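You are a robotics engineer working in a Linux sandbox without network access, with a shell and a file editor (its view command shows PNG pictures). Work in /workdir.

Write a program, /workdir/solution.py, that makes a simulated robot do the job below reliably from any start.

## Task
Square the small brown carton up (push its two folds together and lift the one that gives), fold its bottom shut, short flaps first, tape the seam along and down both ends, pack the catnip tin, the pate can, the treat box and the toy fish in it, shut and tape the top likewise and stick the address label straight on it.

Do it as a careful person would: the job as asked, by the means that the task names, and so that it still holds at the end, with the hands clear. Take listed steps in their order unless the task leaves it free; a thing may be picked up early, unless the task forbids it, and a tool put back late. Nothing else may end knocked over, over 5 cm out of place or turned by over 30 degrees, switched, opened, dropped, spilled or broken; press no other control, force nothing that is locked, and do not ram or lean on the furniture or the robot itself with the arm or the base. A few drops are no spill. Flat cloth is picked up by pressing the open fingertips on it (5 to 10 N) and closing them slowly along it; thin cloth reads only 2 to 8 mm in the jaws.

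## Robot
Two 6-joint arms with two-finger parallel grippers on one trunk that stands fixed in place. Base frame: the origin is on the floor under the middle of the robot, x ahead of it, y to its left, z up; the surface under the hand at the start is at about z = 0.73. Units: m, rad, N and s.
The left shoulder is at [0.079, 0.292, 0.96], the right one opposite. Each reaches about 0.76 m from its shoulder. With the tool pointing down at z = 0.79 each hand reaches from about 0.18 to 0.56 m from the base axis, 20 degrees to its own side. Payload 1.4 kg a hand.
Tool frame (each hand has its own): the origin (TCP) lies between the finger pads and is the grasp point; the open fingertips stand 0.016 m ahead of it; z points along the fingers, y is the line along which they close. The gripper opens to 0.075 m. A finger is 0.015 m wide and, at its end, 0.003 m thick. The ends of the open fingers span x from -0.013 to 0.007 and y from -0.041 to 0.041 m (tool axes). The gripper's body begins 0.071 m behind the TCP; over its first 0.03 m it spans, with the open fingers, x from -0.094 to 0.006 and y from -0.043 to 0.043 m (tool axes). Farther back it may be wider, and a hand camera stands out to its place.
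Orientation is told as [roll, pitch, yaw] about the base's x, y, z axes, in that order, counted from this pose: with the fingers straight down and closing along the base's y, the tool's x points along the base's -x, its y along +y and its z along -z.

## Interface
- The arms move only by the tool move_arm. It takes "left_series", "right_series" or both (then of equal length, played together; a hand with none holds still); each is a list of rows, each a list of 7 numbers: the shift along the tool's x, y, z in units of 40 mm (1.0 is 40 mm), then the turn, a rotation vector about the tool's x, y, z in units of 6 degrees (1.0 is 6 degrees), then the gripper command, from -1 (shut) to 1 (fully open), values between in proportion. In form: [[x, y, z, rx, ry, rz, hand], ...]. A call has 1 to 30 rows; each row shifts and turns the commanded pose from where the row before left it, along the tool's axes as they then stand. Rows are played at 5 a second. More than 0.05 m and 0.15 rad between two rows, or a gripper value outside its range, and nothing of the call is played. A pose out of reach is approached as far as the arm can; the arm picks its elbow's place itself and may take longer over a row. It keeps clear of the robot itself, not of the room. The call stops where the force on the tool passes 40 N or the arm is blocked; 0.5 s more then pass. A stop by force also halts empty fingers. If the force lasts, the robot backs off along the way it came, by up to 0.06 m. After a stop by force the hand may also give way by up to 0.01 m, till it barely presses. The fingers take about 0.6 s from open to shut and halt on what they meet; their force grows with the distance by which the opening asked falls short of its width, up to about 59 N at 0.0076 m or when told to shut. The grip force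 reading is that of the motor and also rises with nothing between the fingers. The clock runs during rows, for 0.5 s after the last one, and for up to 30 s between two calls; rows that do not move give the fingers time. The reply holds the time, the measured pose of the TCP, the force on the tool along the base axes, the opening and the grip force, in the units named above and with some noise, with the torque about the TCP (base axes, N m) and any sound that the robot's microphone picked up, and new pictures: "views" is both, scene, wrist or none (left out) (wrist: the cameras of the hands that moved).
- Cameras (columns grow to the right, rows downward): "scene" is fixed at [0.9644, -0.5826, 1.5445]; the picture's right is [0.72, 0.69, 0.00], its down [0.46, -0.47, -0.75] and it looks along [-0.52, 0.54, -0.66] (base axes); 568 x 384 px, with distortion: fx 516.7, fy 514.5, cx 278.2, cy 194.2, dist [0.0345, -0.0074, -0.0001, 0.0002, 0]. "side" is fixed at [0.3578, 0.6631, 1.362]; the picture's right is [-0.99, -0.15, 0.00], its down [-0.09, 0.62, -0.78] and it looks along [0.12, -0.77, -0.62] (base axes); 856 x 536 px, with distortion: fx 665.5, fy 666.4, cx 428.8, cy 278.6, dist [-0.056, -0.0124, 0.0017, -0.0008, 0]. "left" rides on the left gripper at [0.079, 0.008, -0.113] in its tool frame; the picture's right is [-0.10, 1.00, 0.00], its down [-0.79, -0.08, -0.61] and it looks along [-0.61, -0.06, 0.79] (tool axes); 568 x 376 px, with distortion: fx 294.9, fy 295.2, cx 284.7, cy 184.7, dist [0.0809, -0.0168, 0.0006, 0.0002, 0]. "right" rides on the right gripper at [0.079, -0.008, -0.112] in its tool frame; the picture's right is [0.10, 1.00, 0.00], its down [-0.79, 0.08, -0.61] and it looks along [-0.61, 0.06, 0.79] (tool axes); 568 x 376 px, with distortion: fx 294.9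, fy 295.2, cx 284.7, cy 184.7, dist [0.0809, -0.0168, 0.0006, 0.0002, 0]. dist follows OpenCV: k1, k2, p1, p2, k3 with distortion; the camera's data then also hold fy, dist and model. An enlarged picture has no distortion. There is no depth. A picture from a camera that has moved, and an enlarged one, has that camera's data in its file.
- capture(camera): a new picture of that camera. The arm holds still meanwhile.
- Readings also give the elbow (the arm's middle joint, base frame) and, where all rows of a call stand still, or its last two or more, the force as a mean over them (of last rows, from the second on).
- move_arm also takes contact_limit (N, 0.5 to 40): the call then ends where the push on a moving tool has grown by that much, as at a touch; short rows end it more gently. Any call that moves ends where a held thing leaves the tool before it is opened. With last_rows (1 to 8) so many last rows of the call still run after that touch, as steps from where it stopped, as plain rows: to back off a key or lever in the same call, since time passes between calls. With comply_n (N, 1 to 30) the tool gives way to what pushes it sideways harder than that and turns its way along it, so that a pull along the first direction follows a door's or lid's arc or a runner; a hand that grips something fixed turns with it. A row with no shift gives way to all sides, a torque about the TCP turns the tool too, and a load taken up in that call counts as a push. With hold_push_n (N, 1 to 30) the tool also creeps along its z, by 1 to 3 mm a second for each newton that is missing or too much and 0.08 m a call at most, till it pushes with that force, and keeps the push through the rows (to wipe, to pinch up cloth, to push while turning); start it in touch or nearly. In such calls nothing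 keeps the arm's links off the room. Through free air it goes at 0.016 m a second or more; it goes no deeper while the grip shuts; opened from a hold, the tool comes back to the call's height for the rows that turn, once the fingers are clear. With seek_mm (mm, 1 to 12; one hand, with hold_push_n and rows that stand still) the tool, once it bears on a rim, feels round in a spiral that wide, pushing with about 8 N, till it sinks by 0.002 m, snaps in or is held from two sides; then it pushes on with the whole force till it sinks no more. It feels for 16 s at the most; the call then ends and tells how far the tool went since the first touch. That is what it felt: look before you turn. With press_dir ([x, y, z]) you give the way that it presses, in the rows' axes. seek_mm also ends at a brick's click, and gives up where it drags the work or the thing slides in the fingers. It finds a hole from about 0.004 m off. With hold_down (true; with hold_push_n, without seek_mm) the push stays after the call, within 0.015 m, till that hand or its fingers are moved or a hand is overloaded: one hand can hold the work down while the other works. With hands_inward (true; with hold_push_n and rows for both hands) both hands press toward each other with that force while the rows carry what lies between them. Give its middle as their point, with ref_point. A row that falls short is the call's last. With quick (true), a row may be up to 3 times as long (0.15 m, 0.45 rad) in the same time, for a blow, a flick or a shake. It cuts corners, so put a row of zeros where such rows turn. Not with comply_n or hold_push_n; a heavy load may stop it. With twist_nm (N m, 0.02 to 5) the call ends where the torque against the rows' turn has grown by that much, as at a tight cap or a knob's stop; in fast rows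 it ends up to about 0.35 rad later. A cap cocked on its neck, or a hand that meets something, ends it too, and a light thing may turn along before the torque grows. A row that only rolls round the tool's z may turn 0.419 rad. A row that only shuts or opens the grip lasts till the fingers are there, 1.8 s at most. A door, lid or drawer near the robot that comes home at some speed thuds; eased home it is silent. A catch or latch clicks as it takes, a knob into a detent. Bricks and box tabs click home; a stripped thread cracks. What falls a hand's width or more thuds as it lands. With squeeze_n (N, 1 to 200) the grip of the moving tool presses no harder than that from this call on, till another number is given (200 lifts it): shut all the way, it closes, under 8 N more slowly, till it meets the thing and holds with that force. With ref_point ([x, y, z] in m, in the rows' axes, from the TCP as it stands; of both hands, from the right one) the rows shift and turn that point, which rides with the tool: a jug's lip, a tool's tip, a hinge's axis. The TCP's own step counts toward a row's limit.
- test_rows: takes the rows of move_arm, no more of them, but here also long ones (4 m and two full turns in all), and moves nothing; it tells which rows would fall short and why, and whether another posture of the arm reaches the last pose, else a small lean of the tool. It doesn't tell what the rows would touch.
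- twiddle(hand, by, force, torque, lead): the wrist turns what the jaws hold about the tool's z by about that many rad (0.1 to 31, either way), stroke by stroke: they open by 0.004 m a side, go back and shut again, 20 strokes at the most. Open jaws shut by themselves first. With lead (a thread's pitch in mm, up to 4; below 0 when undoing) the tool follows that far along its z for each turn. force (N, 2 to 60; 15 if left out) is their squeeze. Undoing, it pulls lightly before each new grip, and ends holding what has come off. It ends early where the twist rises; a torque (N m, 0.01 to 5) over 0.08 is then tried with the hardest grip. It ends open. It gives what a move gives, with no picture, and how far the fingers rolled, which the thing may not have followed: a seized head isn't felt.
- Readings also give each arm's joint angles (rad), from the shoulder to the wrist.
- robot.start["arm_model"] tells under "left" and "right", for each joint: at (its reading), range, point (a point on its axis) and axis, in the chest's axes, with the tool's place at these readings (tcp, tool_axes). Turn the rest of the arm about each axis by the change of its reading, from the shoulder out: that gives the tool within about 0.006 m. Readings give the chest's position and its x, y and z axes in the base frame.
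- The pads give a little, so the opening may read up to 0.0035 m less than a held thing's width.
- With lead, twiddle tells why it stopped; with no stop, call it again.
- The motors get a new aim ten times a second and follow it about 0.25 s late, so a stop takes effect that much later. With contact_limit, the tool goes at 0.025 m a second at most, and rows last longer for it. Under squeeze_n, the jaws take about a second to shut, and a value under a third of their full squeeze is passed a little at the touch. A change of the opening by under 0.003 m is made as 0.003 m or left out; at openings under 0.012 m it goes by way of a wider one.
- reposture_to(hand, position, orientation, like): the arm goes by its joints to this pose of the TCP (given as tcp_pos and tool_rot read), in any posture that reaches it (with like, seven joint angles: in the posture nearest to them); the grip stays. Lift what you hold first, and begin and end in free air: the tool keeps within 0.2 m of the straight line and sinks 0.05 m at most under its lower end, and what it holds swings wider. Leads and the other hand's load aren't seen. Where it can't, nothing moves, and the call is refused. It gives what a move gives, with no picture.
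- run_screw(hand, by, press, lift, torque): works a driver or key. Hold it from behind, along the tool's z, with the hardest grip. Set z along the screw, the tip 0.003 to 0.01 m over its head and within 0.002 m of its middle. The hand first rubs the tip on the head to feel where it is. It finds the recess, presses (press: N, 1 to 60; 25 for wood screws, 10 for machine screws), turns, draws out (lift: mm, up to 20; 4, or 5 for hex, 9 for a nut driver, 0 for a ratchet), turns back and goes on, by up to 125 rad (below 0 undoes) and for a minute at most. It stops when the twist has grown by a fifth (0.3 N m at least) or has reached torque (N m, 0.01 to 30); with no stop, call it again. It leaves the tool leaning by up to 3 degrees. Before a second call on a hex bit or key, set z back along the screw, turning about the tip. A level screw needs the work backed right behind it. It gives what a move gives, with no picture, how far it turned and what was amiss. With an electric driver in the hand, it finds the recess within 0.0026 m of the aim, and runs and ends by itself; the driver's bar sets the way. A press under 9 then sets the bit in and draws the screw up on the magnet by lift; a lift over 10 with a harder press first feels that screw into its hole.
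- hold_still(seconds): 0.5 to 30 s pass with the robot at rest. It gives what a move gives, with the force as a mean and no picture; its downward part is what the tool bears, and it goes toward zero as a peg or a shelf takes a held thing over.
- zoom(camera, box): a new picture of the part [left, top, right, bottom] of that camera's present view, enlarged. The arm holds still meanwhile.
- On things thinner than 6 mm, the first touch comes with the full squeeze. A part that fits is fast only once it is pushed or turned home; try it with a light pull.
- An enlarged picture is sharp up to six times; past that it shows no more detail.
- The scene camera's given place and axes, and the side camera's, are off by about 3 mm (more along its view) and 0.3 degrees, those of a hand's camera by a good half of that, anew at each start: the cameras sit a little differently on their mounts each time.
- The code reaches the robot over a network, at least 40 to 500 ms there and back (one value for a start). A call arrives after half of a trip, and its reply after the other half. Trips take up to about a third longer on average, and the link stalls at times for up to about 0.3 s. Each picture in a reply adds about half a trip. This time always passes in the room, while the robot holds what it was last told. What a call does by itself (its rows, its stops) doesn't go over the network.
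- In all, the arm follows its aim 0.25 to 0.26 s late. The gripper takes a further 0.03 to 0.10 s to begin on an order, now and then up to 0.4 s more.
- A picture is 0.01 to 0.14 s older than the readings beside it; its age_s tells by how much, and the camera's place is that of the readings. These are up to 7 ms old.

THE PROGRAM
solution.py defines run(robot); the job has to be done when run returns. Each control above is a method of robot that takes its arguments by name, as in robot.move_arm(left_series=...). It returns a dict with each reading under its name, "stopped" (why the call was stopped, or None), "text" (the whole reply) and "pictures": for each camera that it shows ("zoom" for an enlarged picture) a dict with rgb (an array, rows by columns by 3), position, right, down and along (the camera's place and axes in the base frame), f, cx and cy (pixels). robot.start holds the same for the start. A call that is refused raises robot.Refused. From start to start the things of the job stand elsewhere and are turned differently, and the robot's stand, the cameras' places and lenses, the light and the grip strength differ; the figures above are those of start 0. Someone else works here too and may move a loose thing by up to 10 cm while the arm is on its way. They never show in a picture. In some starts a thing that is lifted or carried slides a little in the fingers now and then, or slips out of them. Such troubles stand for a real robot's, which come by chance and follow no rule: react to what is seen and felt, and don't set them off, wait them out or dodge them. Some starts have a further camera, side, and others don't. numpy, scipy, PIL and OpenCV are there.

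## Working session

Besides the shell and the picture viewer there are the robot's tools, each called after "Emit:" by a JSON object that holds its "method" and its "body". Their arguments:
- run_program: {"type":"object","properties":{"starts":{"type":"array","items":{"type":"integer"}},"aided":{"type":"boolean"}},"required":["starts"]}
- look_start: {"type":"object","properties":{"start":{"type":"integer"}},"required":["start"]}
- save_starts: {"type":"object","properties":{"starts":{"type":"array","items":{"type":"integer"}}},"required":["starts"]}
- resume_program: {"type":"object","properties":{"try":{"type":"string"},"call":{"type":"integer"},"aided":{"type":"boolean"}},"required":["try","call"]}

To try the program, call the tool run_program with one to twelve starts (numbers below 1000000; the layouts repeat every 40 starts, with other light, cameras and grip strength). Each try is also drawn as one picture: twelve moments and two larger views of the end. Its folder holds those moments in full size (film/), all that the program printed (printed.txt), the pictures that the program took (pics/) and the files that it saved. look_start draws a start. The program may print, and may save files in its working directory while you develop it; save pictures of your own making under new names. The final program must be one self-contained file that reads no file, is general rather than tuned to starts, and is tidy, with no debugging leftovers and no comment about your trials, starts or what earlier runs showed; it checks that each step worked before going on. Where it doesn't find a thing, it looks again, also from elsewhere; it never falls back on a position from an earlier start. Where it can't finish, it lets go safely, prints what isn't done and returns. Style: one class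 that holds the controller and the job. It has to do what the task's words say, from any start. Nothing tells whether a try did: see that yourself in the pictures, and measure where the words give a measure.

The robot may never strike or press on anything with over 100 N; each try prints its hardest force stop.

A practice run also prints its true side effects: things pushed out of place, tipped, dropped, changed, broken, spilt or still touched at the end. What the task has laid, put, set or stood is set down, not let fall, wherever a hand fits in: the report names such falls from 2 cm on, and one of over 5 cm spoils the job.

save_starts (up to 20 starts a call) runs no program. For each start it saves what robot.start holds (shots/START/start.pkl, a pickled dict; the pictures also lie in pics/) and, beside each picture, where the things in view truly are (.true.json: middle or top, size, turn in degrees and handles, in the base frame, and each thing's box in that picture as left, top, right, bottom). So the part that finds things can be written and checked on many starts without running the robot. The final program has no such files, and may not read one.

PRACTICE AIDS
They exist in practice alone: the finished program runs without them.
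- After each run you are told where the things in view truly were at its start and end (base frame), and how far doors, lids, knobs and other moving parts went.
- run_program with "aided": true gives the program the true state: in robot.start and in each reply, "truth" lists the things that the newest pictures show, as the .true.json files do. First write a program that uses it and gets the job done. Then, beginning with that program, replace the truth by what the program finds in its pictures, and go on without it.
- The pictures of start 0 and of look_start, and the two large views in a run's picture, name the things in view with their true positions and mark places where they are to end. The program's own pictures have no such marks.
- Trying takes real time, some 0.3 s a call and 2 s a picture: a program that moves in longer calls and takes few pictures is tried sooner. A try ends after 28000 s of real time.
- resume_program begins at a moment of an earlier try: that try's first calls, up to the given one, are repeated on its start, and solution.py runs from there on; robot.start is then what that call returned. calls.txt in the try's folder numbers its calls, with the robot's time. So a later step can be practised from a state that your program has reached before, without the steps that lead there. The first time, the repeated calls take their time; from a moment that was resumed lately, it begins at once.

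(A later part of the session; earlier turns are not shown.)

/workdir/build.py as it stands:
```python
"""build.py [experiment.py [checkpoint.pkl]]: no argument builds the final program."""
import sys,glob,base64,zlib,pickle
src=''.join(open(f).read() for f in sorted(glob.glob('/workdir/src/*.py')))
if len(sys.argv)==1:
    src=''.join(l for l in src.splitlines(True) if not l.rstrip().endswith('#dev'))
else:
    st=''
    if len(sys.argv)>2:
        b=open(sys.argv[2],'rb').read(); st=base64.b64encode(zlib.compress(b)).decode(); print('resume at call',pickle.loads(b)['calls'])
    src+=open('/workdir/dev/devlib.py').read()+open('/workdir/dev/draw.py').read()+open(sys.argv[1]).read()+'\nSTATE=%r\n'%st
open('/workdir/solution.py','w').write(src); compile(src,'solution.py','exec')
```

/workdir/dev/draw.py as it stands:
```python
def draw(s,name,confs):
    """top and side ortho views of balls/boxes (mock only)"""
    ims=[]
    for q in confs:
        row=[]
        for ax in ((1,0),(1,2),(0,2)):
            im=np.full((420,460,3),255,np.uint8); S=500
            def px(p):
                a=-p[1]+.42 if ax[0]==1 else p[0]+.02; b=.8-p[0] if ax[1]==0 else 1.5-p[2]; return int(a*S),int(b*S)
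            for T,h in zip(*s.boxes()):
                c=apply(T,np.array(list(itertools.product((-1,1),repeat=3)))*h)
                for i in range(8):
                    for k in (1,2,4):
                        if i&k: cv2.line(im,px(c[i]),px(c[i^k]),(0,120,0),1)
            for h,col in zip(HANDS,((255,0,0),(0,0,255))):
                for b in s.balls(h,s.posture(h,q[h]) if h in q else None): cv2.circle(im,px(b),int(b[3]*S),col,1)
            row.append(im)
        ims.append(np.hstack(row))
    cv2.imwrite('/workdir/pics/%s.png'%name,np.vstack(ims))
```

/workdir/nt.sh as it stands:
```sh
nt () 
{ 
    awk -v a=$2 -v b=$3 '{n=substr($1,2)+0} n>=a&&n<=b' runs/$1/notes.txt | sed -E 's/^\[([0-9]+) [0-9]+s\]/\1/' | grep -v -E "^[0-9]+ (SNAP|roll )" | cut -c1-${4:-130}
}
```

View /workdir/pics/m.png

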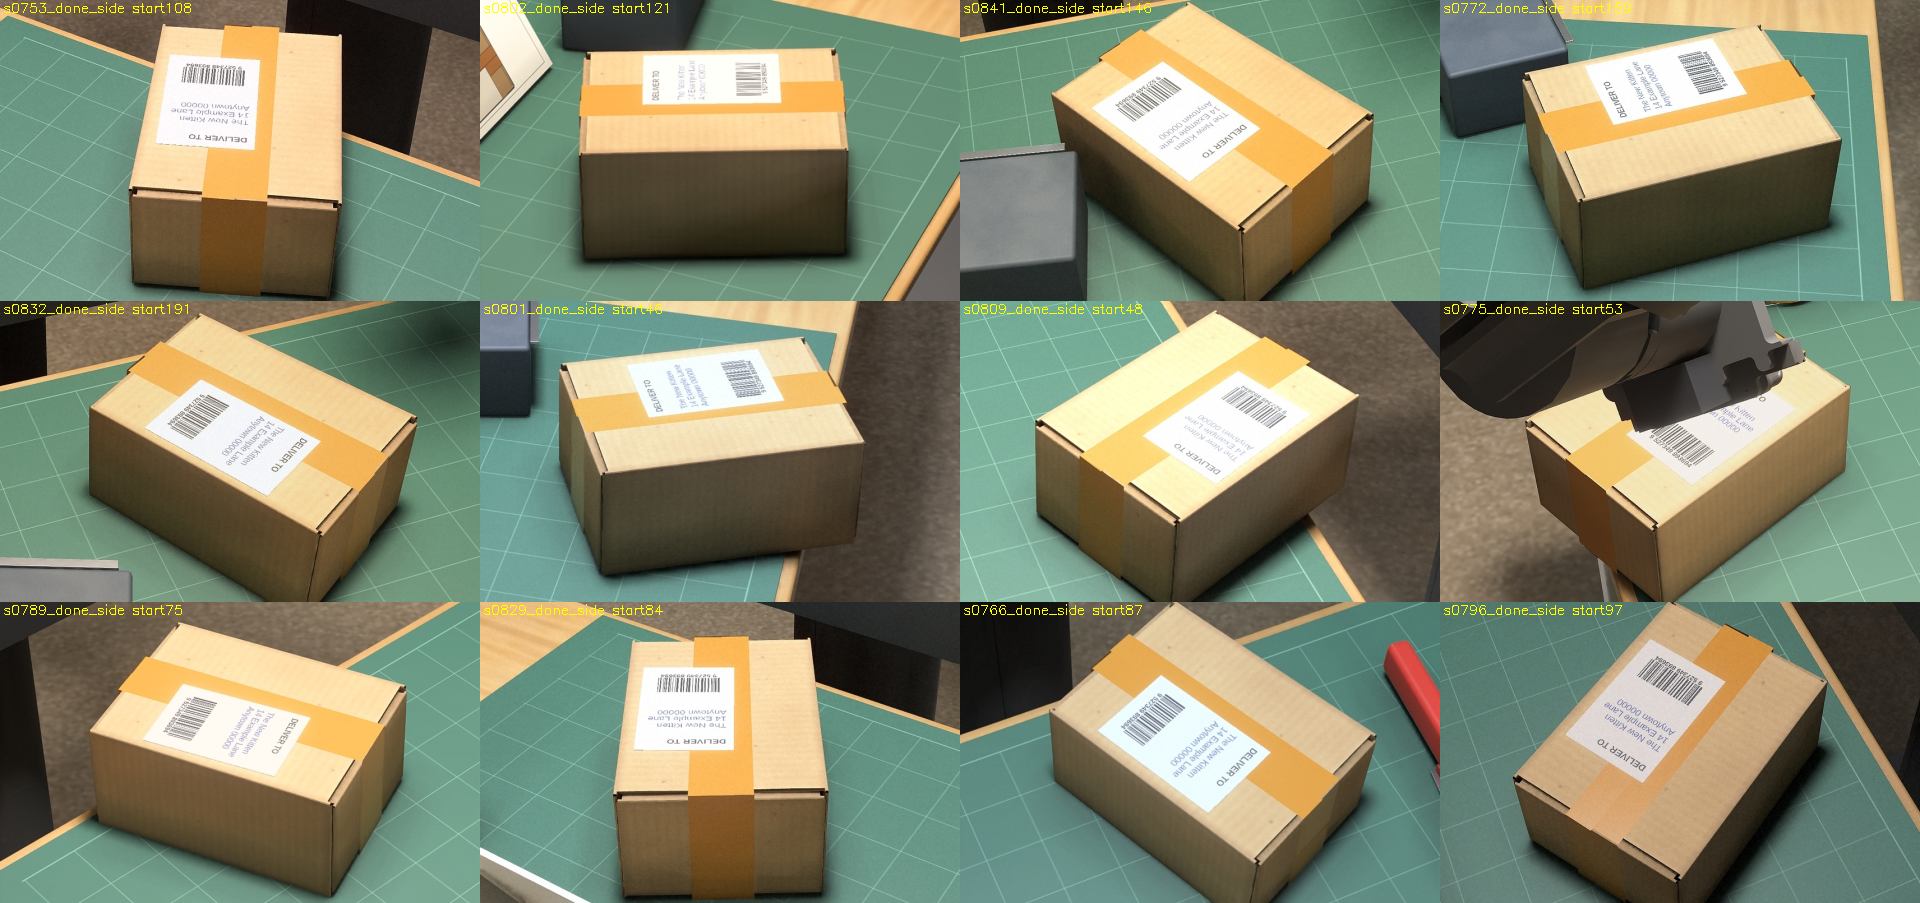

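```bash
cd /workdir && sed -n 1,300p src/75_carton.py
```

```text
    # ------------------------------------------------------------ places for the carton

    def spots(self, near):
        spots = itertools.product(np.arange(max(0.28, self.front + 0.07), 0.55, 0.02), np.arange(-0.14, 0.29, 0.02))
        return sorted(spots, key=lambda spot: np.linalg.norm(np.subtract(spot, near)))

    def room_gauge(self, shear, *ends):
        """A function that rates the room round the carton at the end of a way, with -1 if the way is not free.

        A way need not have more room than the given `ends` have.
        """
        edges = np.pad(probes(carton_looks(np.eye(4), shear, self.flaps), 0.03)[0], ((0, 0), (0, 1)))
        others = self.boxes("table", CARTON, *filter(self.is_packed, SIZE))

        def gap(K):
            return ball_gaps(placed(K, edges), others).min()

        needed = min(0.012, *map(gap, ends)) - 0.002
        return lambda *way: gap(way[-1]) / EASY_GAP if all(gap(K) > needed for K in way[::-1]) else -1

    def next_stop(self, target, room, detours=True):
        """The end of the first straight leg of a free way that takes the carton to `target`, if there is one."""
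        def is_free(*stops):
            return all(room(blend(A, B, part)) > -1 for part in (1, 0.5, 0.25, 0.75, 0.125, 0.375, 0.625, 0.875)
                       for A, B in zip((K, *stops), stops))

        K = self.things[CARTON]
        spots = self.spots((K + target)[:2, 3] / 2) if detours else []
        turns = [[pose((*spot, K[2, 3]), T[:3, :3]) for T in (K, target)] for spot in spots]
        ways = [[], *([T] for turn in turns for T in turn), *turns]
        return next(((way + [target])[0] for way in ways if is_free(*way, target)), None)

    def bring_carton(self, rate, near, yaws):
        """See to it that the carton is at a place that `rate` likes."""
        self.see_carton()
        flat = self.shear < HALF_OPEN
        K = self.things[CARTON] if flat else self.carton_frame(heading(yaws[0]))
        room = self.room_gauge(self.shear, K)

        def at(spot, yaw):
            return pose((*spot, K[2, 3]), rot((yaw - yaw_of(K)) * Z) @ K[:3, :3])

        def rating(K, least=-np.inf):
            return room(K) if room(K) <= least else min(room(K), rate(K, least))

        def rate_place(least, detours, spot, yaw):
            worth = rating(at(spot, yaw), max(least, 0) + 0.3 * detours) - 0.3 * detours
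            return worth if worth > max(least, 0) and self.next_stop(at(spot, yaw), room, detours) is not None else -1

        top, (_, *place) = self.best(rate_place, (False, True), self.spots(near), yaws, enough=0.7)
        self.note("pick", "place", round(top, 2), _, vec(*place[0]), round(place[1], 2), "now", round(rating(K), 2))  #dev
        require(max(top, rating(K)) > 0, "there is no place for the carton where the arms can work on it")

        def is_there():
            self.see_carton()
            K = self.things[CARTON]
            distance, angle = apart(K, at(*place))
            return angle < 0.3 and K[0, 3] > self.front + 0.05 and (rating(K) > min(top, 0.8) / 2 or distance + angle / 5 < 0.012)

        def carry():
            stop = self.next_stop(at(*place), self.room_gauge(self.shear, self.things[CARTON], at(*place)))
            require(stop is not None, "the carton's way is blocked")
            (self.drag_flat if flat else self.shift_carton if K[2, 2] > 0.5 else self.slide_carton)(stop)

        self.achieve(is_there, carry, tries=9)

    # ------------------------------------------------------------ squaring the carton up

    def squaring_plan(self, K, least=-np.inf):
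        """How easily the folds of the carton at K are pushed together, and how far each hand is skewed for it."""
        boxes, ease, skews = self.boxes(CARTON), 1, {}
        self.opening = dict(FOLD_OPENING)
        for hand in HANDS:
            def rate(least, skew):
                T = fold_pose(K, self.shear, hand, self.shear, skew)
                last = fold_pose(K, self.shear, hand, 1.83, skew)
                return self.ease(hand, [shifted(T, -0.015 * SIGN[hand] * K[:3, 0]), last, shifted(last, 0.02 * Z)], boxes, least=least)

            if ease > least:
                rating, (skews[hand],) = self.best(rate, SIGN[hand] * vec(0, 0.35, 0.6, -0.3), enough=0.6)
                ease = min(ease, rating)
        return ease, skews

    def squaring_ease(self, K, least):
        """A place counts half if the carton cannot be tipped up there afterwards."""
        ease = min((K[0, 3] - 0.18 * abs(K[0, 0]) - self.front - 0.04) / EASY_GAP, self.squaring_plan(K, least)[0])
        half = ease / 2
        for slid in (0, 0.04):
            if ease > max(least, half):
                squared = level(*K[:2, 3], MAT, yaw_of(K)) @ pose(slid * X) @ stance_pose(ON_LONG_WALL, 1.4, self.flaps)
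                ease = np.clip(1.5 * self.tipping_plan(squared, 1.4, max(least, half) / 1.5)[0], half, ease)
        return ease

    def drag_flat(self, target):
        """Press on the flat carton and slide it as far toward `target` as the room and one hold allow."""
        K, boxes = self.things[CARTON], self.boxes(CARTON)
        centre, turn = K[:3, 3], wrap(yaw_of(target) - yaw_of(K))
        self.opening = {h: 0.05 for h in HANDS}
        room = self.room_gauge(self.shear, K)

        def moved(by, angle, part=1):
            return pose(centre + part * by, rot(part * angle * Z)) @ pose(-centre)

        def hold(hand, spot, motion):
            outward = unit((spot - (0.06, 0.3 * SIGN[hand], 0)) * (1, 1, 0))
            poses = [tool(np.r_[spot[:2], MAT + 0.01], tilt * outward - Z, np.cross(Z, outward)) for tilt in (0, 0.25, 0.5)]
            ease, (T,) = self.best(lambda least, T: self.ease(hand, [T, motion @ T], boxes, least=least), poses, enough=0.3)
            on_table = min(spot[0], apply(motion, spot)[0]) > self.front + 0.01
            return {hand: T} if ease > 0.15 and on_table else {}

        def holds(by, angle):
            if room(*(moved(by, angle, part) @ K for part in np.arange(1, 9) / 8)) == -1:
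                return {}
            for skew in (0, -0.4, 0.4):
                arm = heading(SQUARE + skew - angle / 2)
                arm *= 0.13 if abs(arm @ K[:3, 2]) < 0.7 else 0.105
                both = {**hold(LEFT, centre + arm, moved(by, angle)), **hold(RIGHT, centre - arm, moved(by, angle))}
                if len(both) == 2 and min(gap_between(*(self.balls(h, self.posture(h, moved(by, angle, part) @ T)) for h, T in both.items()))
                                          for part in (0, 1)) > 0.005:
                    return both
            return {} if angle else hold(LEFT, centre, moved(by, 0)) or hold(RIGHT, centre, moved(by, 0))

        whole = (target - K)[:3, 3]
        steps = [(part * whole, part * turn) for part in vec(1, 0.6, 0.3) * 0.8 / max(0.8, abs(turn))]
        for by, angle in steps + [(np.r_[spot - centre[:2], 0], 0) for spot in self.spots((0.36, 0))]:
            poses = holds(by, angle)
            if poses:
                break
        self.note("pick", "drag", list(poses), centre, by, np.degrees([turn, angle]))  #dev
        require(poses, "the flat carton cannot be slid into place")
        for hand, T in poses.items():
            self.reach(hand, shifted(T, (0.025 + WIDTH * np.sin(self.shear)) * Z))
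        self.move(0.04, **poses)
        self.push = {h: (-5 * Z, TIP * Z) for h in poses}
        self.stay(*poses)
        landed = {h: self.lag(h) for h in poses}
        self.remember(CARTON, moved(by, angle) @ K)
        self.move(0.06, **{h: [moved(by, angle, part) @ T for part in (0.25, 0.5, 0.75, 1)] for h, T in poses.items()})
        ends = {h: apply(self.aim(h), TIP * Z) - landed[h] for h in poses}
        for _ in range(3):
            short = {h: (end - apply(self.here(h), TIP * Z)) * (1, 1, 0) for h, end in ends.items()}
            self.note("short", *(1000 * v[:2].round(3) for v in short.values()))  #dev
            if max(map(np.linalg.norm, short.values())) > 0.003:
                self.move(0.04, **{h: shifted(self.aim(h), np.clip(short[h], -0.015, 0.015)) for h in poses})

    def push_folds(self):
        """Push the two folds together, lift the one that gives, and take it well past square as card springs back."""
        if self.shear < HALF_OPEN:
            self.bring_carton(self.squaring_ease, *SQUARING_PLACE)
        K, first = self.things[CARTON] @ pose(0.007 * X), self.shear
        skews, inward = self.squaring_plan(K)[1], {h: SIGN[h] * K[:3, 0] for h in HANDS}

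        def at(shear, back=0.0, up=0.0):
            return {h: shifted(fold_pose(K, first, h, shear, skews[h]), up * Z - back * inward[h]) for h in HANDS}

        def press(force, shear, down=0.0):
            slope = np.arctan2(WIDTH * np.sin(shear), LENGTH + WIDTH * np.cos(shear))
            force = min(force, 6) if first > 0.1 else force
            self.push = {LEFT: (force * np.cos(slope) * inward[LEFT] - (1.5 * (shear < 0.6) + force / 8) * Z, TIP * Z),
                         RIGHT: (force * (np.cos(slope) * inward[RIGHT] - np.sin(slope) * Z) - down * Z, TIP * Z)}

        def check(limit):
            require(max(np.linalg.norm(self.lag(h)) for h in HANDS) < limit, "a fold has slipped off the fingertips")

        def landing(back, up):
            return {LEFT: at(first, back, max(up, 0.001))[LEFT], RIGHT: at(first, 0, up)[RIGHT]}

        for hand, T in landing(0.018, 0.04).items():
            self.reach(hand, T)
        self.move(**landing(0.018, 0.008))
        self.settle(*HANDS)
        press(0, first, 1.5)
        low = -0.001 - 0.006 * (first > 0.1)
        self.move(0.03, **landing(0.016, low))
        self.push[LEFT] = 2 * inward[LEFT] - Z, TIP * Z
        self.move(0.02, **landing(0, low))
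        for force in np.unique(np.minimum((4, 7, 12, 18), np.interp(first, *FOLD_FORCE))):
            press(force, first, 1.5 * (force < 7))
            self.stay(*HANDS, rows=2)
            if force == 7:
                self.move(0.03, right=at(first, 0, 0.015)[RIGHT])
            check(0.025 + 0.02 * (first > 0.1))
        self.shear = 1.4
        self.remember(CARTON, pose(np.r_[K[:2, 3], MAT + WIDTH / 2 + BOARD], K[:3, :3]))
        for shear, force in zip(*FOLD_FORCE):
            if shear > first + 0.05:
                press(force, shear)
                lift = np.interp(shear, (0.6, 1.1), (0, 0.004)) + max(0, self.lag(LEFT) @ inward[LEFT]) / 2
                self.move(0.05, left=at(shear, up=lift)[LEFT], right=at(shear)[RIGHT])
                check(0.04)

        def lean(shear, force):
            self.push = {RIGHT: (force * unit(0.35 * inward[RIGHT] - Z), TIP * Z)}
            self.move(0.05, right=at(shear)[RIGHT])

        lean(1.83, 5)
        self.move(left=at(1.83, 0.04, 0.03)[LEFT])
        self.turn_joints(left=self.goal[LEFT] + vec(0.35, -0.4, 0, 0, 0, 0))
        lean(2.1, 4)
        lean(2.32, 4)
        self.robot.hold_still(seconds=SETTING)
        for shear, force in ((2.06, 2), (1.8, 1), (1.54, 0), (1.22, 0)):
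            lean(shear, force)
        self.move(right=at(1.22, 0.03, 0.03)[RIGHT])

    def square_up(self):
        self.achieve(lambda: self.see_carton() and self.shear > 1.25, self.push_folds)

    # ------------------------------------------------------------ turning and moving the carton

    def tipping_plan(self, K, shear, least=-np.inf, unchecked=1):
        """How easily the lying carton at K is lifted by its uppermost flap; the hand, its way, and where the carton lands.

        The first `unchecked` poses of the carton may come close to what lies beside it.
        """
        panels, ahead, axis = carton_panels(K, shear, self.flaps), -K[:3, 2], np.cross(K[:3, 2], Z)
        wall, half = max(panels[:4], key=lambda panel: panel[0][2, 3])
        hinge = wall @ pose(half[2] * Z)
        foot = np.r_[(K[:3, 3] + np.max((box_corners(panels) - K[:3, 3]) @ ahead) * ahead)[:2], MAT]
        angles, room, boxes = np.linspace(0.12, SQUARE, 9), self.room_gauge(shear, K), self.boxes(CARTON)

        def motions(spot, sliding):
            slide = vec(*spot, MAT) - (K[2, 3] - MAT) * ahead - foot
            return [pose(foot + part * slide + 0.012 * np.sin(np.pi * part) * Z, rot(angle * axis)) @ pose(-foot)
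                    for angle, part in zip(angles, np.clip((angles - 0.12) / sliding, 0, 1))]

        def plan(motion, first, last, skew, flip):
            grasp = tool(vec(-0.04 * skew, 0, 0.038), skew * X - Z, flip * Y)
            way = [M @ hinge @ pose(R=rot((angle - np.clip(angle + 0.3, first, last)) * X)) @ grasp for M, angle in zip(motion, angles)]
            entry = shifted(way[0], apply(hinge, vec(-0.04 * skew, 0, 0.024)) - apply(way[0], TIP * Z))
            return [entry @ pose(-0.07 * Z), entry] + way + [way[-1] @ pose(-0.05 * Z)]

        spots = [spot for spot in self.spots((0.41, np.clip(K[1, 3], -0.03, 0.12))) if spot[0] > self.front + 0.085]
        every = (motions(spot, sliding) for sliding in (1.1, 0.5) for spot in spots)
        free = list(itertools.islice((motion for motion in every if room(*(M @ K for M in motion[unchecked:])) > 1.2), 0, 25, 8))
        if not free:
            return (-1, None, None, None) if least > 0 or unchecked > 2 else self.tipping_plan(K, shear, least, 3)
        self.opening = {h: 0.07 for h in HANDS}
        idle = {OTHER[h]: [self.balls(h, PARKED * MIRROR[h])] for h in HANDS}
        ease, (*picks, hand) = self.best(lambda floor, *p: self.ease(p[-1], plan(*p[:-1]), boxes, idle[p[-1]], max(least, floor)),
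                                         free, (0.6, 0.75), (1.35, 1.2), (0.45, -0.45, 0, 0.8, -0.8), (1, -1), HANDS, enough=0.5)
        return min(ease, 0.05 + max(room(K), 0) / 3 * (unchecked == 1)), hand, plan(*picks), picks[0][-1] @ K

    def tip_up(self):
        """Pinch the uppermost flap of the lying carton and lift it until the carton stands on its other end."""
        def tipping_ease(K, least):
            return 1.5 * self.tipping_plan(K, self.shear, least / 1.5)[0]

        if tipping_ease(self.things[CARTON], 0) < 0.25:
            self.bring_carton(tipping_ease, SQUARING_PLACE[0], [yaw_of(self.things[CARTON])])
        K = self.things[CARTON]  #dev
        ease, hand, way, standing = self.tipping_plan(self.things[CARTON], self.shear)
        self.note("pick", "tip up", round(ease, 2), hand, ease > 0 and standing[:2, 3])  #dev
        require(ease > 0, "no arm can tip the carton up")
        self.reach(hand, shifted(way[0], -0.02 * Z))
        self.move(0.08, **{hand: way[1]})
        self.opening[hand] = 0.01
        self.move(0.05, **{hand: way[2]})
        self.pinch(hand)
        self.snap("pinch", K[:3, 3] + .05 * Z, .6, ("scene",))  #dev
        self.remember(CARTON, standing)
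        self.move(0.08, **{hand: way[3:-3]})
        self.snap("mid", K[:3, 3] + .05 * Z, .6, ("scene",))  #dev
        self.move(0.04, **{hand: way[-3:-1]})
        self.snap("up", K[:3, 3] + .05 * Z, .6, ("scene",)); self.err("up", hand)  #dev
        self.grip(**{hand: 0.03})
        self.move(**{hand: way[-1]})

    def pinch(self, *hands):
        self.grip(FLAP_SQUEEZE, **{h: 0.0 for h in hands})
        require(min(map(self.jaws, hands)) > 0.0012, "the flap is not between the fingers")

    def clamp(self, ways):
        """Come down beside the carton and press on it from both sides, by the first three poses of each hand's way."""
        self.opening = dict.fromkeys(HANDS, FULL_OPENING)
        for hand, way in ways.items():
            self.reach(hand, way[0])
        self.move(0.08, **{h: way[1] for h, way in ways.items()})
        self.settle(*HANDS, tries=2)
        self.push = {h: (5 * unit((way[2] - way[1])[:3, 3]), vec(0, SIGN[h] * FULL_OPENING / 2, TIP))
                     for h, way in ways.items()}
        self.move(0.03, **{h: way[2] for h, way in ways.items()})
        self.err("clamp", *HANDS)  #dev

    def slide_carton(self, target):
        """Clamp the lying or closed carton near the upper edges of two opposite walls and slide it to `target`."""
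        motion = target @ inverse(self.things[CARTON])
        moved = [CARTON, *filter(self.is_packed, SIZE)]

        def plan(hand, *style):
            wall, half = max(self.solids[CARTON][:4], key=lambda panel: SIGN[hand] * panel[0][1, 1])
            point, outward = apply(wall, wall[2, :3].round() * (half - 0.018)), unit(wall[:3, 1] * (1, 1, 0))
            poses = [pad_on(hand, point + out * outward + up * Z, SIGN[hand] * outward, *style, FULL_OPENING)
                     for out, up in ((0.017, 0.048), (0.013, 0), (0.002, 0))]
            return poses + [motion @ T for T in poses[::-1]]

        self.opening = dict.fromkeys(HANDS, FULL_OPENING)
        ways = {h: plan(h, *self.pick(h, lambda *p: plan(h, *p), (0.75, 0.85), (0.2, 0.5, 0, -0.2), but=moved, enough=0.5))
                for h in HANDS}
```

```bash
cd /workdir && sed -n 300,600p src/75_carton.py; cat src/85_label.py
```

```text
                for h in HANDS}
        self.clamp(ways)
        self.remember(CARTON, target)
        self.move(0.05, **{h: way[3] for h, way in ways.items()})
        self.snap("slid", target[:3, 3] + .05 * Z, .7, ("scene",)); self.err("slid", *HANDS)  #dev
        self.push.clear()
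        self.move(0.06, **{h: way[4:] for h, way in ways.items()})

    def roll_over(self):
        """Clamp the upturned carton near an upper corner, lift it till it hangs and lay it on its far short wall."""
        K = self.carton_frame(X)
        ahead, across, height = K[:3, 0], np.cross(Z, K[:3, 0]), 2 * LONG_HINGE + FLAP + BOARD / 2
        foot = np.r_[(K[:3, 3] + (LENGTH / 2 + BOARD) * ahead)[:2], MAT]
        radius = (height - 0.025) * Z - (LENGTH - 0.018) * ahead
        upright = np.arctan2(-radius @ ahead, radius[2])
        stages = [(0, 0, 0.045, 0.015), (0, 0, 0, 0.01), *((upright * part, 0.6 * part, 0, 0) for part in np.arange(6) / 5),
                  (upright, 0.7, 0.008, 0), (upright, 1, 0.008, 0),
                  *((angle, 1, 0, 0) for angle in np.linspace(upright + 0.1, SQUARE, 5)),
                  (SQUARE, 1, 0, 0.012), (SQUARE, 1, 0.045, 0.015)]

        def motion(spot, angle, part, up):
            slide = vec(*spot, MAT) - height / 2 * ahead - foot
            return pose(foot + part * slide + up * Z, rot(angle * across)) @ pose(-foot)

        def plan(hand, spot, tilt, swing, lean):
            corner = foot + radius + SIGN[hand] * (WIDTH / 2 + BOARD) * across
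            return [pad_on(hand, apply(motion(spot, angle, part, up), corner + SIGN[hand] * out * across), across, tilt,
                           lean - swing * min(1, angle / upright), FULL_OPENING) for angle, part, up, out in stages]

        def rate(least, spot):
            ease = room(*(motion(spot, *stage[:3]) @ K for stage in stages[1:-1])) / 2
            self.opening = {h: FULL_OPENING for h in HANDS}
            for hand in HANDS if ease > least else ():
                rating, styles[hand, spot] = self.best(
                    lambda floor, *p: self.ease(hand, plan(hand, spot, *p), boxes, least=max(least, floor)),
                    (0.75, 0.85), (0.6, 0.3, 0), (0.5, 0.7, 0.2, 0.9), enough=0.5)
                ease = min(ease, rating)
            return ease if ease <= least else min(ease, self.tipping_plan(motion(spot, SQUARE, 1, 0) @ K, SQUARE, least)[0])

        room, boxes, styles = self.room_gauge(self.shear, K), self.boxes(CARTON), {}
        ease, (spot,) = self.best(rate, [s for s in self.spots((0.45, 0.03)) if s[0] > self.front + 0.09], enough=0.4)
        self.note("pick", "roll over", round(ease, 2), vec(*spot), [styles.get((h, spot)) for h in HANDS])  #dev
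        require(ease > 0, "there is no room to turn the carton over")
        ways = {h: plan(h, spot, *styles[h, spot]) for h in HANDS}
        self.clamp(ways)
        self.move(0.06, **{h: way[3:8] for h, way in ways.items()})
        self.snap("hang", K[:3, 3] + .05 * Z, .7, ("scene",)); self.err("hang", *HANDS)  #dev
        require((self.lag(LEFT) - self.lag(RIGHT)) @ across < 0.02, "the carton has slipped from the hands")
        self.remember(CARTON, motion(spot, SQUARE, 1, 0) @ K)
        self.move(0.06, **{h: way[8:-2] for h, way in ways.items()})
        self.push.clear()
        self.move(0.06, **{h: way[-2:] for h, way in ways.items()})

    def stand_up(self):
        """Bring the end that is to be worked on to the top."""
        self.achieve(lambda: self.see_carton() and self.things[CARTON][2, 2] > 0.5,
                     lambda: self.roll_over() if self.things[CARTON][2, 2] < -0.5 else self.tip_up())

    def turn_over(self):
        self.shear, self.flaps = np.pi - self.shear, self.flaps[::-1, [2, 1, 0, 3]]
        self.remember(CARTON, self.things[CARTON] @ pose(R=rot(np.pi * X)))
        self.stand_up()

    def carton_frame(self, toward):
        """The carton's pose, with its length counted in the direction nearer to `toward`."""
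        if self.things[CARTON][:3, 0] @ toward < 0:
            self.flaps = np.roll(self.flaps, 2, axis=1)
            self.remember(CARTON, self.things[CARTON] @ level(0, 0, 0, np.pi))
        return self.things[CARTON]

    def shift_carton(self, target):
        """Lift the open carton by a long flap and take it as far toward `target` as one grip allows."""
        K = self.things[CARTON]

        def plan(part, skew, hand, index, flip):
            grasp = inverse(K) @ self.solids[CARTON][index][0] @ tool(0.005 * Z, skew * X - Z, flip * Y)
            way = [blend(K, target, step) @ grasp for step in np.linspace(0, part, 5)]
            return [way[0] @ pose(-0.05 * Z), way[0], *(shifted(T, 0.006 * Z) for T in way), way[-1], way[-1] @ pose(-0.05 * Z)]

        self.opening = {h: 0.06 for h in HANDS}
        boxes = self.boxes(CARTON)
        ease, picks = self.best(lambda least, *p: self.ease(p[2], plan(*p), boxes, least=least),
                                (1, 0.6, 0.3), (0, 0.3, -0.3, 0.6, -0.6, 1, -1), HANDS, (4, 6), (1, -1), enough=0.3)
        self.note("pick", "shift", round(ease, 2), picks)  #dev
        require(ease > 0, "no arm can move the carton")
        hand, way = picks[2], plan(*picks)
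        self.reach(hand, way[0])
        self.move(**{hand: way[1]})
        self.pinch(hand)
        self.remember(CARTON, blend(K, target, picks[0]))
        self.move(0.06, **{hand: way[2:-1]})
        self.grip(**{hand: 0.036})
        self.move(**{hand: way[-1]})

    # ------------------------------------------------------------ folding the flaps

    def hinges(self, K, pair):
        """The way from the right hand's flap of a pair to the left hand's, and the middle of each one's hinge."""
        across = K[:3, 1 - pair] * np.sign(K[1, 1 - pair])
        half, height = ((WIDTH, LONG_HINGE), (LENGTH, SHORT_HINGE))[pair]
        return across, {h: K[:3, 3] + SIGN[h] * (half + BOARD) / 2 * across + height * Z for h in HANDS}

    def flap_of(self, K, hand, pair):
        across, walls = SIGN[hand] * self.hinges(K, pair)[0], carton_panels(K, self.shear, self.flaps)
        return max((pair, pair + 2), key=lambda index: walls[index][0][:3, 3] @ across)

    def straddling_plan(self, K, hand, pair, angles, least=-np.inf):
        """How easily a hand straddles its flap of a pair and takes it through these angles, and its poses from above on."""
        index, boxes = self.flap_of(K, hand, pair), self.boxes(CARTON, *SIZE)
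        flaps = [carton_panels(K, self.shear, np.full((2, 4), angle))[4 + index][0] for angle in (self.flaps[0, index], *angles)]

        def plan(flip, skew):
            way = [flap @ tool(0.005 * Z, flip * SIGN[hand] * skew * X - Z, flip * SIGN[hand] * Y) for flap in flaps]
            return [way[0] @ pose(-0.055 * Z)] + way

        self.opening[hand] = 0.06
        ease, picks = self.best(lambda floor, *p: self.ease(hand, plan(*p), boxes, least=max(least, floor)),
                                (1,), (0.15, 0.35, -0.1, 0.6, -0.35, 0.85, -0.6), enough=0.6)
        return ease, plan(*picks)

    def straddle_flap(self, hand, pair, angles=()):
        ease, (above, *way) = self.straddling_plan(self.things[CARTON], hand, pair, angles)
        self.note("pick", "straddle", hand, round(ease, 2))  #dev
        require(ease > 0, f"the {hand} arm cannot reach its flap")
        self.reach(hand, above)
        self.move(0.08, **{hand: way[:2]})
        return way[1:]

    def spread_pair(self, pair):
        """Bend two opposite flaps outward and hold them till their creases have set."""
        ways = {h: self.straddle_flap(h, pair, SPREADING) for h in HANDS}
        self.pinch(*HANDS)
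        self.flaps[0, pair::2] = -0.55
        self.move(0.06, **{h: way[1:] for h, way in ways.items()})
        self.robot.hold_still(seconds=SETTING)
        self.snap("spread", self.things[CARTON][:3, 3] + .05 * Z, .6, ("scene",)); self.err("spread", *HANDS)  #dev
        self.move(0.08, **{h: way[2:0:-1] for h, way in ways.items()})
        self.grip(left=0.036, right=0.036)
        self.move(**{h: way[1] @ pose(-0.055 * Z) for h, way in ways.items()})
        self.remember(CARTON, self.things[CARTON])

    def fold_pair(self, pair):
        """Fold two opposite flaps in, each with the outer finger of open jaws, and hold them till their creases have set.

        The carton is held by the second flap while the first is folded, and then by the first. If it is still
        askew, both short flaps go in at once, which squares it.
        """
        across, hinge = self.hinges(self.things[CARTON], pair)
        angle = {h: self.flaps[0, self.flap_of(self.things[CARTON], h, pair)] for h in HANDS}
        end, narrow, weight, tilts = ((SQUARE, 0.02, 6, (0.75, 0.85, 0.95)), (1.7, 0.05, 4, (0.35, 0.45)))[pair]

        def normal(hand, a):
            return SIGN[hand] * across * np.cos(a) + Z * np.sin(a)

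        def at(hand, a, tilt, lean, gap=0.002):
            point = hinge[hand] + 0.046 * normal(hand, a + SQUARE) + gap * normal(hand, a)
            return pad_on(hand, point, across, np.interp(a, (-0.6, 0, 0.5, 1.3), (0.7, 0.35, 0.35, tilt)), lean, self.opening[hand])

        def above(hand, a, *style):
            return shifted(at(hand, a, *style, 0.015), 0.04 * normal(hand, min(a, 0) + SQUARE))

        def pad(hand):
            return vec(-0.002, SIGN[hand] * self.opening[hand] / 2, TIP)

        def astride(hand, _, lean):
            return [pad_on(hand, hinge[hand] + out * normal(hand, 0) + up * Z, across, 0.45, lean, 0.045)
                    for out, up in ((0.018, 0.05), (0.008, 0.004), (0.004, -0.018))]

        def fold(*hands, holder=None):
            self.move(0.08, **{h: at(h, angle[h], *style[h], 0.006) for h in hands})
            for step in range(18):
                aim = {h: min(angle[h] + 0.35, min(map(angle.get, hands)) + 0.56, end) for h in hands}
                for hand in hands:
                    self.opening[hand] = np.interp(angle[hand], (0.9, 1.25), (0.06, narrow))
                    self.push[hand] = -min(3.5 + step, 7 if angle[hand] > 0.7 else 12) * normal(hand, angle[hand] + 0.15), pad(hand)
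                poses = {h: at(h, aim[h], *style[h]) if h in hands else self.aim(h) for h in HANDS}
                if holder:
                    lag, force = self.lag(holder), self.push[OTHER[holder]][0]
                    self.push[holder] = -force @ across * across - weight * Z * (holder == first), TIP * Z
                self.move(0.05, **poses)
                for hand in HANDS:
                    hinge[hand] += (lag - self.lag(holder)) @ across * across if holder else 0
                for hand in hands:
                    arm = apply(self.here(hand), pad(hand)) - hinge[hand]
                    angle[hand] = np.arctan2(-arm @ normal(hand, 0), arm[2]) + 0.035
                log.append("/".join("%.0f" % np.degrees(angle[h]) for h in hands))  #dev
                if min(aim.values()) == end and min(map(angle.get, hands)) > end - 0.23:
                    self.note("fold", *log); log.clear()  #dev
                    return
            self.note("fold", *log)  #dev
            raise RuntimeError("a flap does not give")

        def plan(hand, *style):
            return [above(hand, angle[hand], *style), at(hand, end, *style, 0.012)] + astride(hand, *style)[2:] * (hand == first)

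        log = []  #dev
        second, first = sorted(HANDS, key=angle.get)
        self.opening = {h: narrow for h in HANDS}
        style = {h: self.pick(h, lambda *p: plan(h, *p), tilts, (0.15, 0.25, 0.35, 0, 0.55, 0.7),
                              but=(CARTON,), also=self.solids[CARTON][4:8:2] * (pair == SHORT), enough=0.6) for h in HANDS}
        self.opening = {h: 0.06 for h in HANDS}
        self.reach(first, above(first, angle[first], *style[first]))
        together = angle[second] > 0.3 or pair == SHORT and abs(self.shear - SQUARE) > 0.09
        if together:
            self.reach(second, above(second, angle[second], *style[second]))
            fold(*HANDS)
        else:
            self.straddle_flap(second, pair)
            self.pinch(second)
            fold(first, holder=second)
            self.push, self.opening[first] = {first: (-Z, TIP * Z)}, 0.045
            self.move(0.06, **{first: astride(first, *style[first])[1:]})
            self.snap("fold1", self.things[CARTON][:3, 3] + .05 * Z, .6, ("scene",)); self.err("astride", first)  #dev
            self.grip(**{second: 0.06})
            fold(second, holder=first)
        self.robot.hold_still(seconds=SETTING)
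        self.snap("fold2", self.things[CARTON][:3, 3] + .05 * Z, .6, ("scene",))  #dev
        self.push.clear()
        held = {} if together else {first: astride(first, *style[first])}
        self.move(0.06, **{h: held[h][2] if h in held else at(h, 1.15, *style[h]) for h in HANDS})
        self.opening = {h: 0.045 for h in HANDS}
        self.move(0.06, **{h: held[h][1::-1] if h in held else [at(h, 0.7, *style[h]), above(h, 0.4, *style[h])] for h in HANDS})
        self.shear, self.flaps[0, pair::2] = SQUARE, SPRING_BACK * (end - 0.1)
        self.remember(CARTON, self.things[CARTON])

    def crease_pose(self, K, hand, opening, up, lean=0.3, tilt=0.1):
        across, hinge = self.hinges(K, SHORT)
        return pad_on(hand, hinge[hand] + 0.0028 * SIGN[hand] * across + up * Z, across, tilt, lean, opening)

    def crease(self):
        """Squeeze each short flap against its wall, so that it stays down while the long flaps are folded over it."""
        K, depth = self.things[CARTON], 0.022
        self.opening = {h: 0.05 for h in HANDS}
        style = {h: self.pick(h, lambda *p: [self.crease_pose(K, h, 0.04, up, *p) for up in (0.05, -depth)],
                              (0.3, 0.4, 0.2), (0.1, 0.2, 0.3), but=(CARTON,), enough=0.5) for h in HANDS}

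        def at(opening, up):
            return {h: self.crease_pose(K, h, opening, up, *style[h]) for h in HANDS}

        for hand, T in at(0.04, 0.05).items():
            self.reach(hand, T)
        self.settle(*HANDS, tries=2)
        self.push = {h: (-4 * Z, TIP * Z) for h in HANDS}
        self.move(0.05, **at(0.042, -depth))
        self.flaps[0, SHORT::2] = 1.64
        for opening in (0.036, 0.025, 0.0133):
            self.opening = {h: opening for h in HANDS}
            self.send({h: [self.solve(h, T)] * 2 for h, T in at(opening, -depth).items()}, squeeze_n=30)
        self.robot.hold_still(seconds=SETTING)
        self.snap("crease", K[:3, 3], .5, ("scene",)); self.err("crease", *HANDS)  #dev
        self.push.clear()
        self.opening = {h: 0.045 for h in HANDS}
        self.move(0.06, **at(0.035, -depth / 2))
        self.move(0.08, **at(0.035, 0.03))
        self.remember(CARTON, K)

    def creasing_ease(self, K, least):
        boxes = self.boxes(CARTON, *SIZE)
        return min(self.ease(h, [self.crease_pose(K, h, 0.04, up) for up in (0.05, -0.022)], boxes, least=least) for h in HANDS)

    def fold_short_flaps(self):
        def fold():
            self.bring_carton(self.creasing_ease, *CREASING_PLACE)
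            return self.fold_pair(SHORT) if self.flaps[0, SHORT::2].min() < 0.75 else self.crease()

        self.achieve(lambda: self.see_carton() and self.flaps[0, SHORT::2].min() > 1.5, fold)

    def fold_long_flaps(self):
        def fold():
            self.bring_carton(self.taping_ease, *TAPING_PLACE)
            self.fold_pair(LONG)

        self.achieve(lambda: self.see_carton() and self.flaps[0, LONG::2].min() > 0.7, fold)

    # ------------------------------------------------------------ the label

    def laying_plan(self, hand, skew, flip, least=-np.inf):
        """How easily a hand lays the label on a long flap; its pitch, the place, and how the other hand presses."""
        boxes, helper, styles = self.boxes(LABEL, *SIZE), OTHER[hand], {}
        places = [self.things[CARTON] @ SEAM @ level(0, side * LABEL_ASIDE, 0, yaw) for side in (-1, 1) for yaw in (0, np.pi)]
        self.opening = {h: 0.0 for h in HANDS}

        def rate(floor, pitch, index):
            floor, laid = max(least, floor), places[index] @ label_grasp(skew, pitch, flip)
            drawn = shifted(laid, 0.015 * Z - LABEL_DRAW * places[index][:3, 0])
            ease = self.ease(hand, [*hovering(shifted(laid, 0.015 * Z)), drawn], boxes, least=floor)
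            if ease <= floor:
                return ease
            arms = [self.balls(hand, self.posture(hand, T)) for T in (laid, shifted(laid, 0.018 * Z), drawn)]
            rating, styles[pitch, index] = self.best(
                lambda low, *p: self.ease(helper, dabs(places[index], LABEL_HOLDS[::2], *p)[::3], boxes, arms, max(floor, low)),
                (0.3, 0.5, 0.7, 0.9), np.arange(0, 6.2, 0.3), (0, 0.8, -0.8, 1.6, -1.6), enough=0.7)
            return min(ease, rating)

        ease, (pitch, index) = self.best(rate, (0.45, 0.6), range(4), enough=0.55)
        return ease, pitch, inverse(self.things[CARTON]) @ places[index], styles.get((pitch, index))

    def take_label(self):
        """Pinch the end of the label that overhangs the feeder, and lift it off."""
        if not self.label_waits():
            self.find(FEEDER, self.things[FEEDER][:3, 3])
        label, boxes = self.things[LABEL], self.boxes(LABEL)

        def plan(pitch, skew, flip):
            T = shifted(label @ label_grasp(skew, pitch, flip), -0.003 * Z)
            return [shifted(T, -0.04 * heading(yaw_of(label) + skew)), T, shifted(T, 0.09 * Z)]

        def rate(least, pitch, skew, flip, hand):
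            self.opening[hand] = 0.05
            ease = self.ease(hand, plan(pitch, skew, flip), boxes, least=least)
            return ease if ease <= least else min(ease, self.laying_plan(hand, skew, flip, least)[0])

        ease, (*picks, hand) = self.best(rate, (0.15, 0.3, 0.45, 0.6), (0, 0.3, -0.3, 0.6, -0.6, 0.9, -0.9), (1, -1),
                                         (RIGHT, LEFT), enough=0.5)
        self.note("pick", "label", round(ease, 2), picks, hand)  #dev
        if ease < 0.45 and self.things[CARTON][1, 3] < 0.11:
            self.slide_carton(shifted(self.things[CARTON], (0.14 - self.things[CARTON][1, 3]) * Y))
            raise RuntimeError("the carton stands in the way of the label")
        require(ease > 0, "no arm can take the label")
        self.label_hold = hand, *picks[1:], *self.laying_plan(hand, *picks[1:])[1:]
        self.opening[hand] = 0.05
        before, on, above = plan(*picks)
        self.reach(hand, before, 0.003)
        self.move(0.03, **{hand: on})
        require(np.linalg.norm(self.lag(hand)) < 0.012, "the fingers do not get round the label")
        self.settle(hand, within=0.003, tries=2)
        self.snap("take", label[:3, 3], .25); self.err("take", hand)  #dev
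        self.grip(**{hand: 0.0})
        self.carried[hand] = LABEL, label_grasp(picks[1], 0, picks[2])
        del self.solids[LABEL]
        self.move(0.05, **{hand: above})

    def lay_label(self):
        """Lay the label down from its far end, and hold it there while the finger is drawn from under it."""
        if not self.carried:
            self.see_carton()
            self.take_label()
        self.see_carton()
        hand, skew, flip, pitch, place, style = self.label_hold
        helper, place = OTHER[hand], self.things[CARTON] @ place
        laid = place @ label_grasp(skew, pitch, flip)
        arc = [shifted(laid, 0.1 * place[:3, :3] @ vec(1 - np.cos(slope), 0, np.sin(slope))) for slope in np.linspace(pitch + 0.15, 0, 5)]
        self.note("pick", "lay", pitch, place[:3, 3], style)  #dev
        self.reach(hand, shifted(arc[0], 0.03 * Z), 0.0015)
        self.snap("hang", place[:3, 3], .3)  #dev
        self.move(0.04, **{hand: arc})
        self.snap("laid", place[:3, 3], .3); self.err("laid", hand)  #dev
        holding = dabs(place, LABEL_HOLDS, *style)
        self.reach(helper, shifted(holding[0], 0.03 * Z))
        self.move(0.05, **{helper: holding[:-1]})
        self.snap("held", place[:3, 3], .3); self.err("held", *HANDS)  #dev
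        del self.carried[hand]
        self.opening[hand] = 0.014
        drawn = shifted(laid, 0.003 * Z - LABEL_DRAW * place[:3, 0])
        self.move(0.015, **{hand: [shifted(laid, 0.005 * Z), drawn, shifted(drawn, 0.012 * Z)]})
        self.snap("out", place[:3, 3], .3); self.err("out", hand)  #dev
        self.move(0.06, **{helper: holding[-1]})
        self.things[LABEL], self.label_laid = place, True

    def smooth_label(self):
        """Press all of the label on."""
        place, boxes = self.things[LABEL], self.boxes(CARTON, LABEL, *SIZE)
        spots = list(itertools.product((-0.043, -0.015, 0.015, 0.043), (-0.022, 0.022)))
        self.opening = {h: 0.0 for h in HANDS}
        ease, (*style, hand) = self.best(lambda least, *p: self.ease(p[-1], dabs(place, spots, *p[:-1])[::3], boxes, least=least),
                                         (0.3, 0.5, 0.7), np.arange(0, 6.2, 0.4), (0,), HANDS, enough=0.7)
        require(ease > 0, "no arm can press the label on")
        way = dabs(place, spots, *style)
        self.reach(hand, shifted(way[0], 0.02 * Z))
        self.move(0.06, **{hand: way})
        self.label_pressed = True

    def stick_label(self):
        self.achieve(lambda: self.label_laid and (self.see_label() or not self.label_waits()), self.lay_label)
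        self.achieve(lambda: self.label_pressed, self.smooth_label)
        require(self.see_label(), "the label has come off")
        askew = np.degrees(abs(wrap(yaw_of(self.things[LABEL]) - yaw_of(self.things[CARTON]), np.pi)))
        require(askew < 8, f"the label is {askew:.0f} degrees askew")
```

```bash
cd /workdir && python3 build.py && wc solution.py && awk 'length>120' solution.py | wc -l; awk 'length>110' solution.py | wc -l; python3 -m pyflakes solution.py 2>&1 | head; which black ruff flake8; . ./nt.sh; nt 071_start146 670 725 190
```

```text
  2470  16411 130686 solution.py
67
181
python3.13: No module named pyflakes
670 see carton 0.76 [0.443 0.168 0.784] yaw 33 up 1 shear 90 [50. 97. 53. 93.]
671 DONE fold_long_flaps real 2542 cpu 215
671 pick place 0.65 False [0.42 0.1 ] 0.55 now 0.32
673 see tape gun 0.69 [0.154 0.576] -46 
682 see grip 0.46 -1
683 pick tape 0.32 [0.06, 0, 0.96, 0.95] [0, -0.06, 1.05, 0.95]
683 pick right -2.45 [1.05]
683 TROUBLE the right arm has no room for its next move require < pick < shut_long_flaps < tape_seam < achieve
692 see carton 0.76 [0.443 0.169 0.784] yaw 34 up 1 shear 90 [49. 97. 53. 93.]
692 pick place 0.65 False [0.42 0.1 ] 0.55 now 0.28
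692 pick shift 1 [1, 0, 'left', 4, -1]
702 see carton 0.74 [0.429 0.095 0.784] yaw 31 up 1 shear 90 [48. 97. 53. 92.]
704 see tape gun 0.71 [0.152 0.579] -46 
711 travel left room -0.0024
715 see grip 0.48 1
716 pick tape 0.83 [0.06, 0, 1.1, 0.95] [0, -0.06, 1.3, 0.95]
716 pick right 1 [1.05]
719 shut right tip [0.504 0.148 0.893] err mm [ 2.2 -2.8  3. ] deg [-0.4 -0.3 -0.1] F [0.6, -0.2, 2.7] open 0.0747
720 shut right tip [0.482 0.145 0.86 ] err mm [-1.  -2.2  2.2] deg [ 0.   1.2 -0.1] F [-4.4, -3.0, 5.7] open 0.0745
722 shut right tip [0.474 0.136 0.851] err mm [-1.  -0.3  2.7] deg [ 0.1  0.7 -0.5] F [2.3, 3.7, 6.8] open 0.0747
723 shut right tip [0.471 0.124 0.842] err mm [-2.7 -3.2  1.2] deg [-0.6  0.2  0.2] F [-2.2, -0.8, 9.7] open 0.0748
724 shut right tip [0.471 0.128 0.842] err mm [-2.4  0.5  5.4] deg [0.7 0.  0.9] F [-1.2, 0.5, 17.3] open 0.0748which: no black in (/usr/local/sbin:/usr/local/bin:/usr/sbin:/usr/bin:/sbin:/bin)
which: no ruff in (/usr/local/sbin:/usr/local/bin:/usr/sbin:/usr/bin:/sbin:/bin)
which: no flake8 in (/usr/local/sbin:/usr/local/bin:/usr/sbin:/usr/bin:/sbin:/bin)
```

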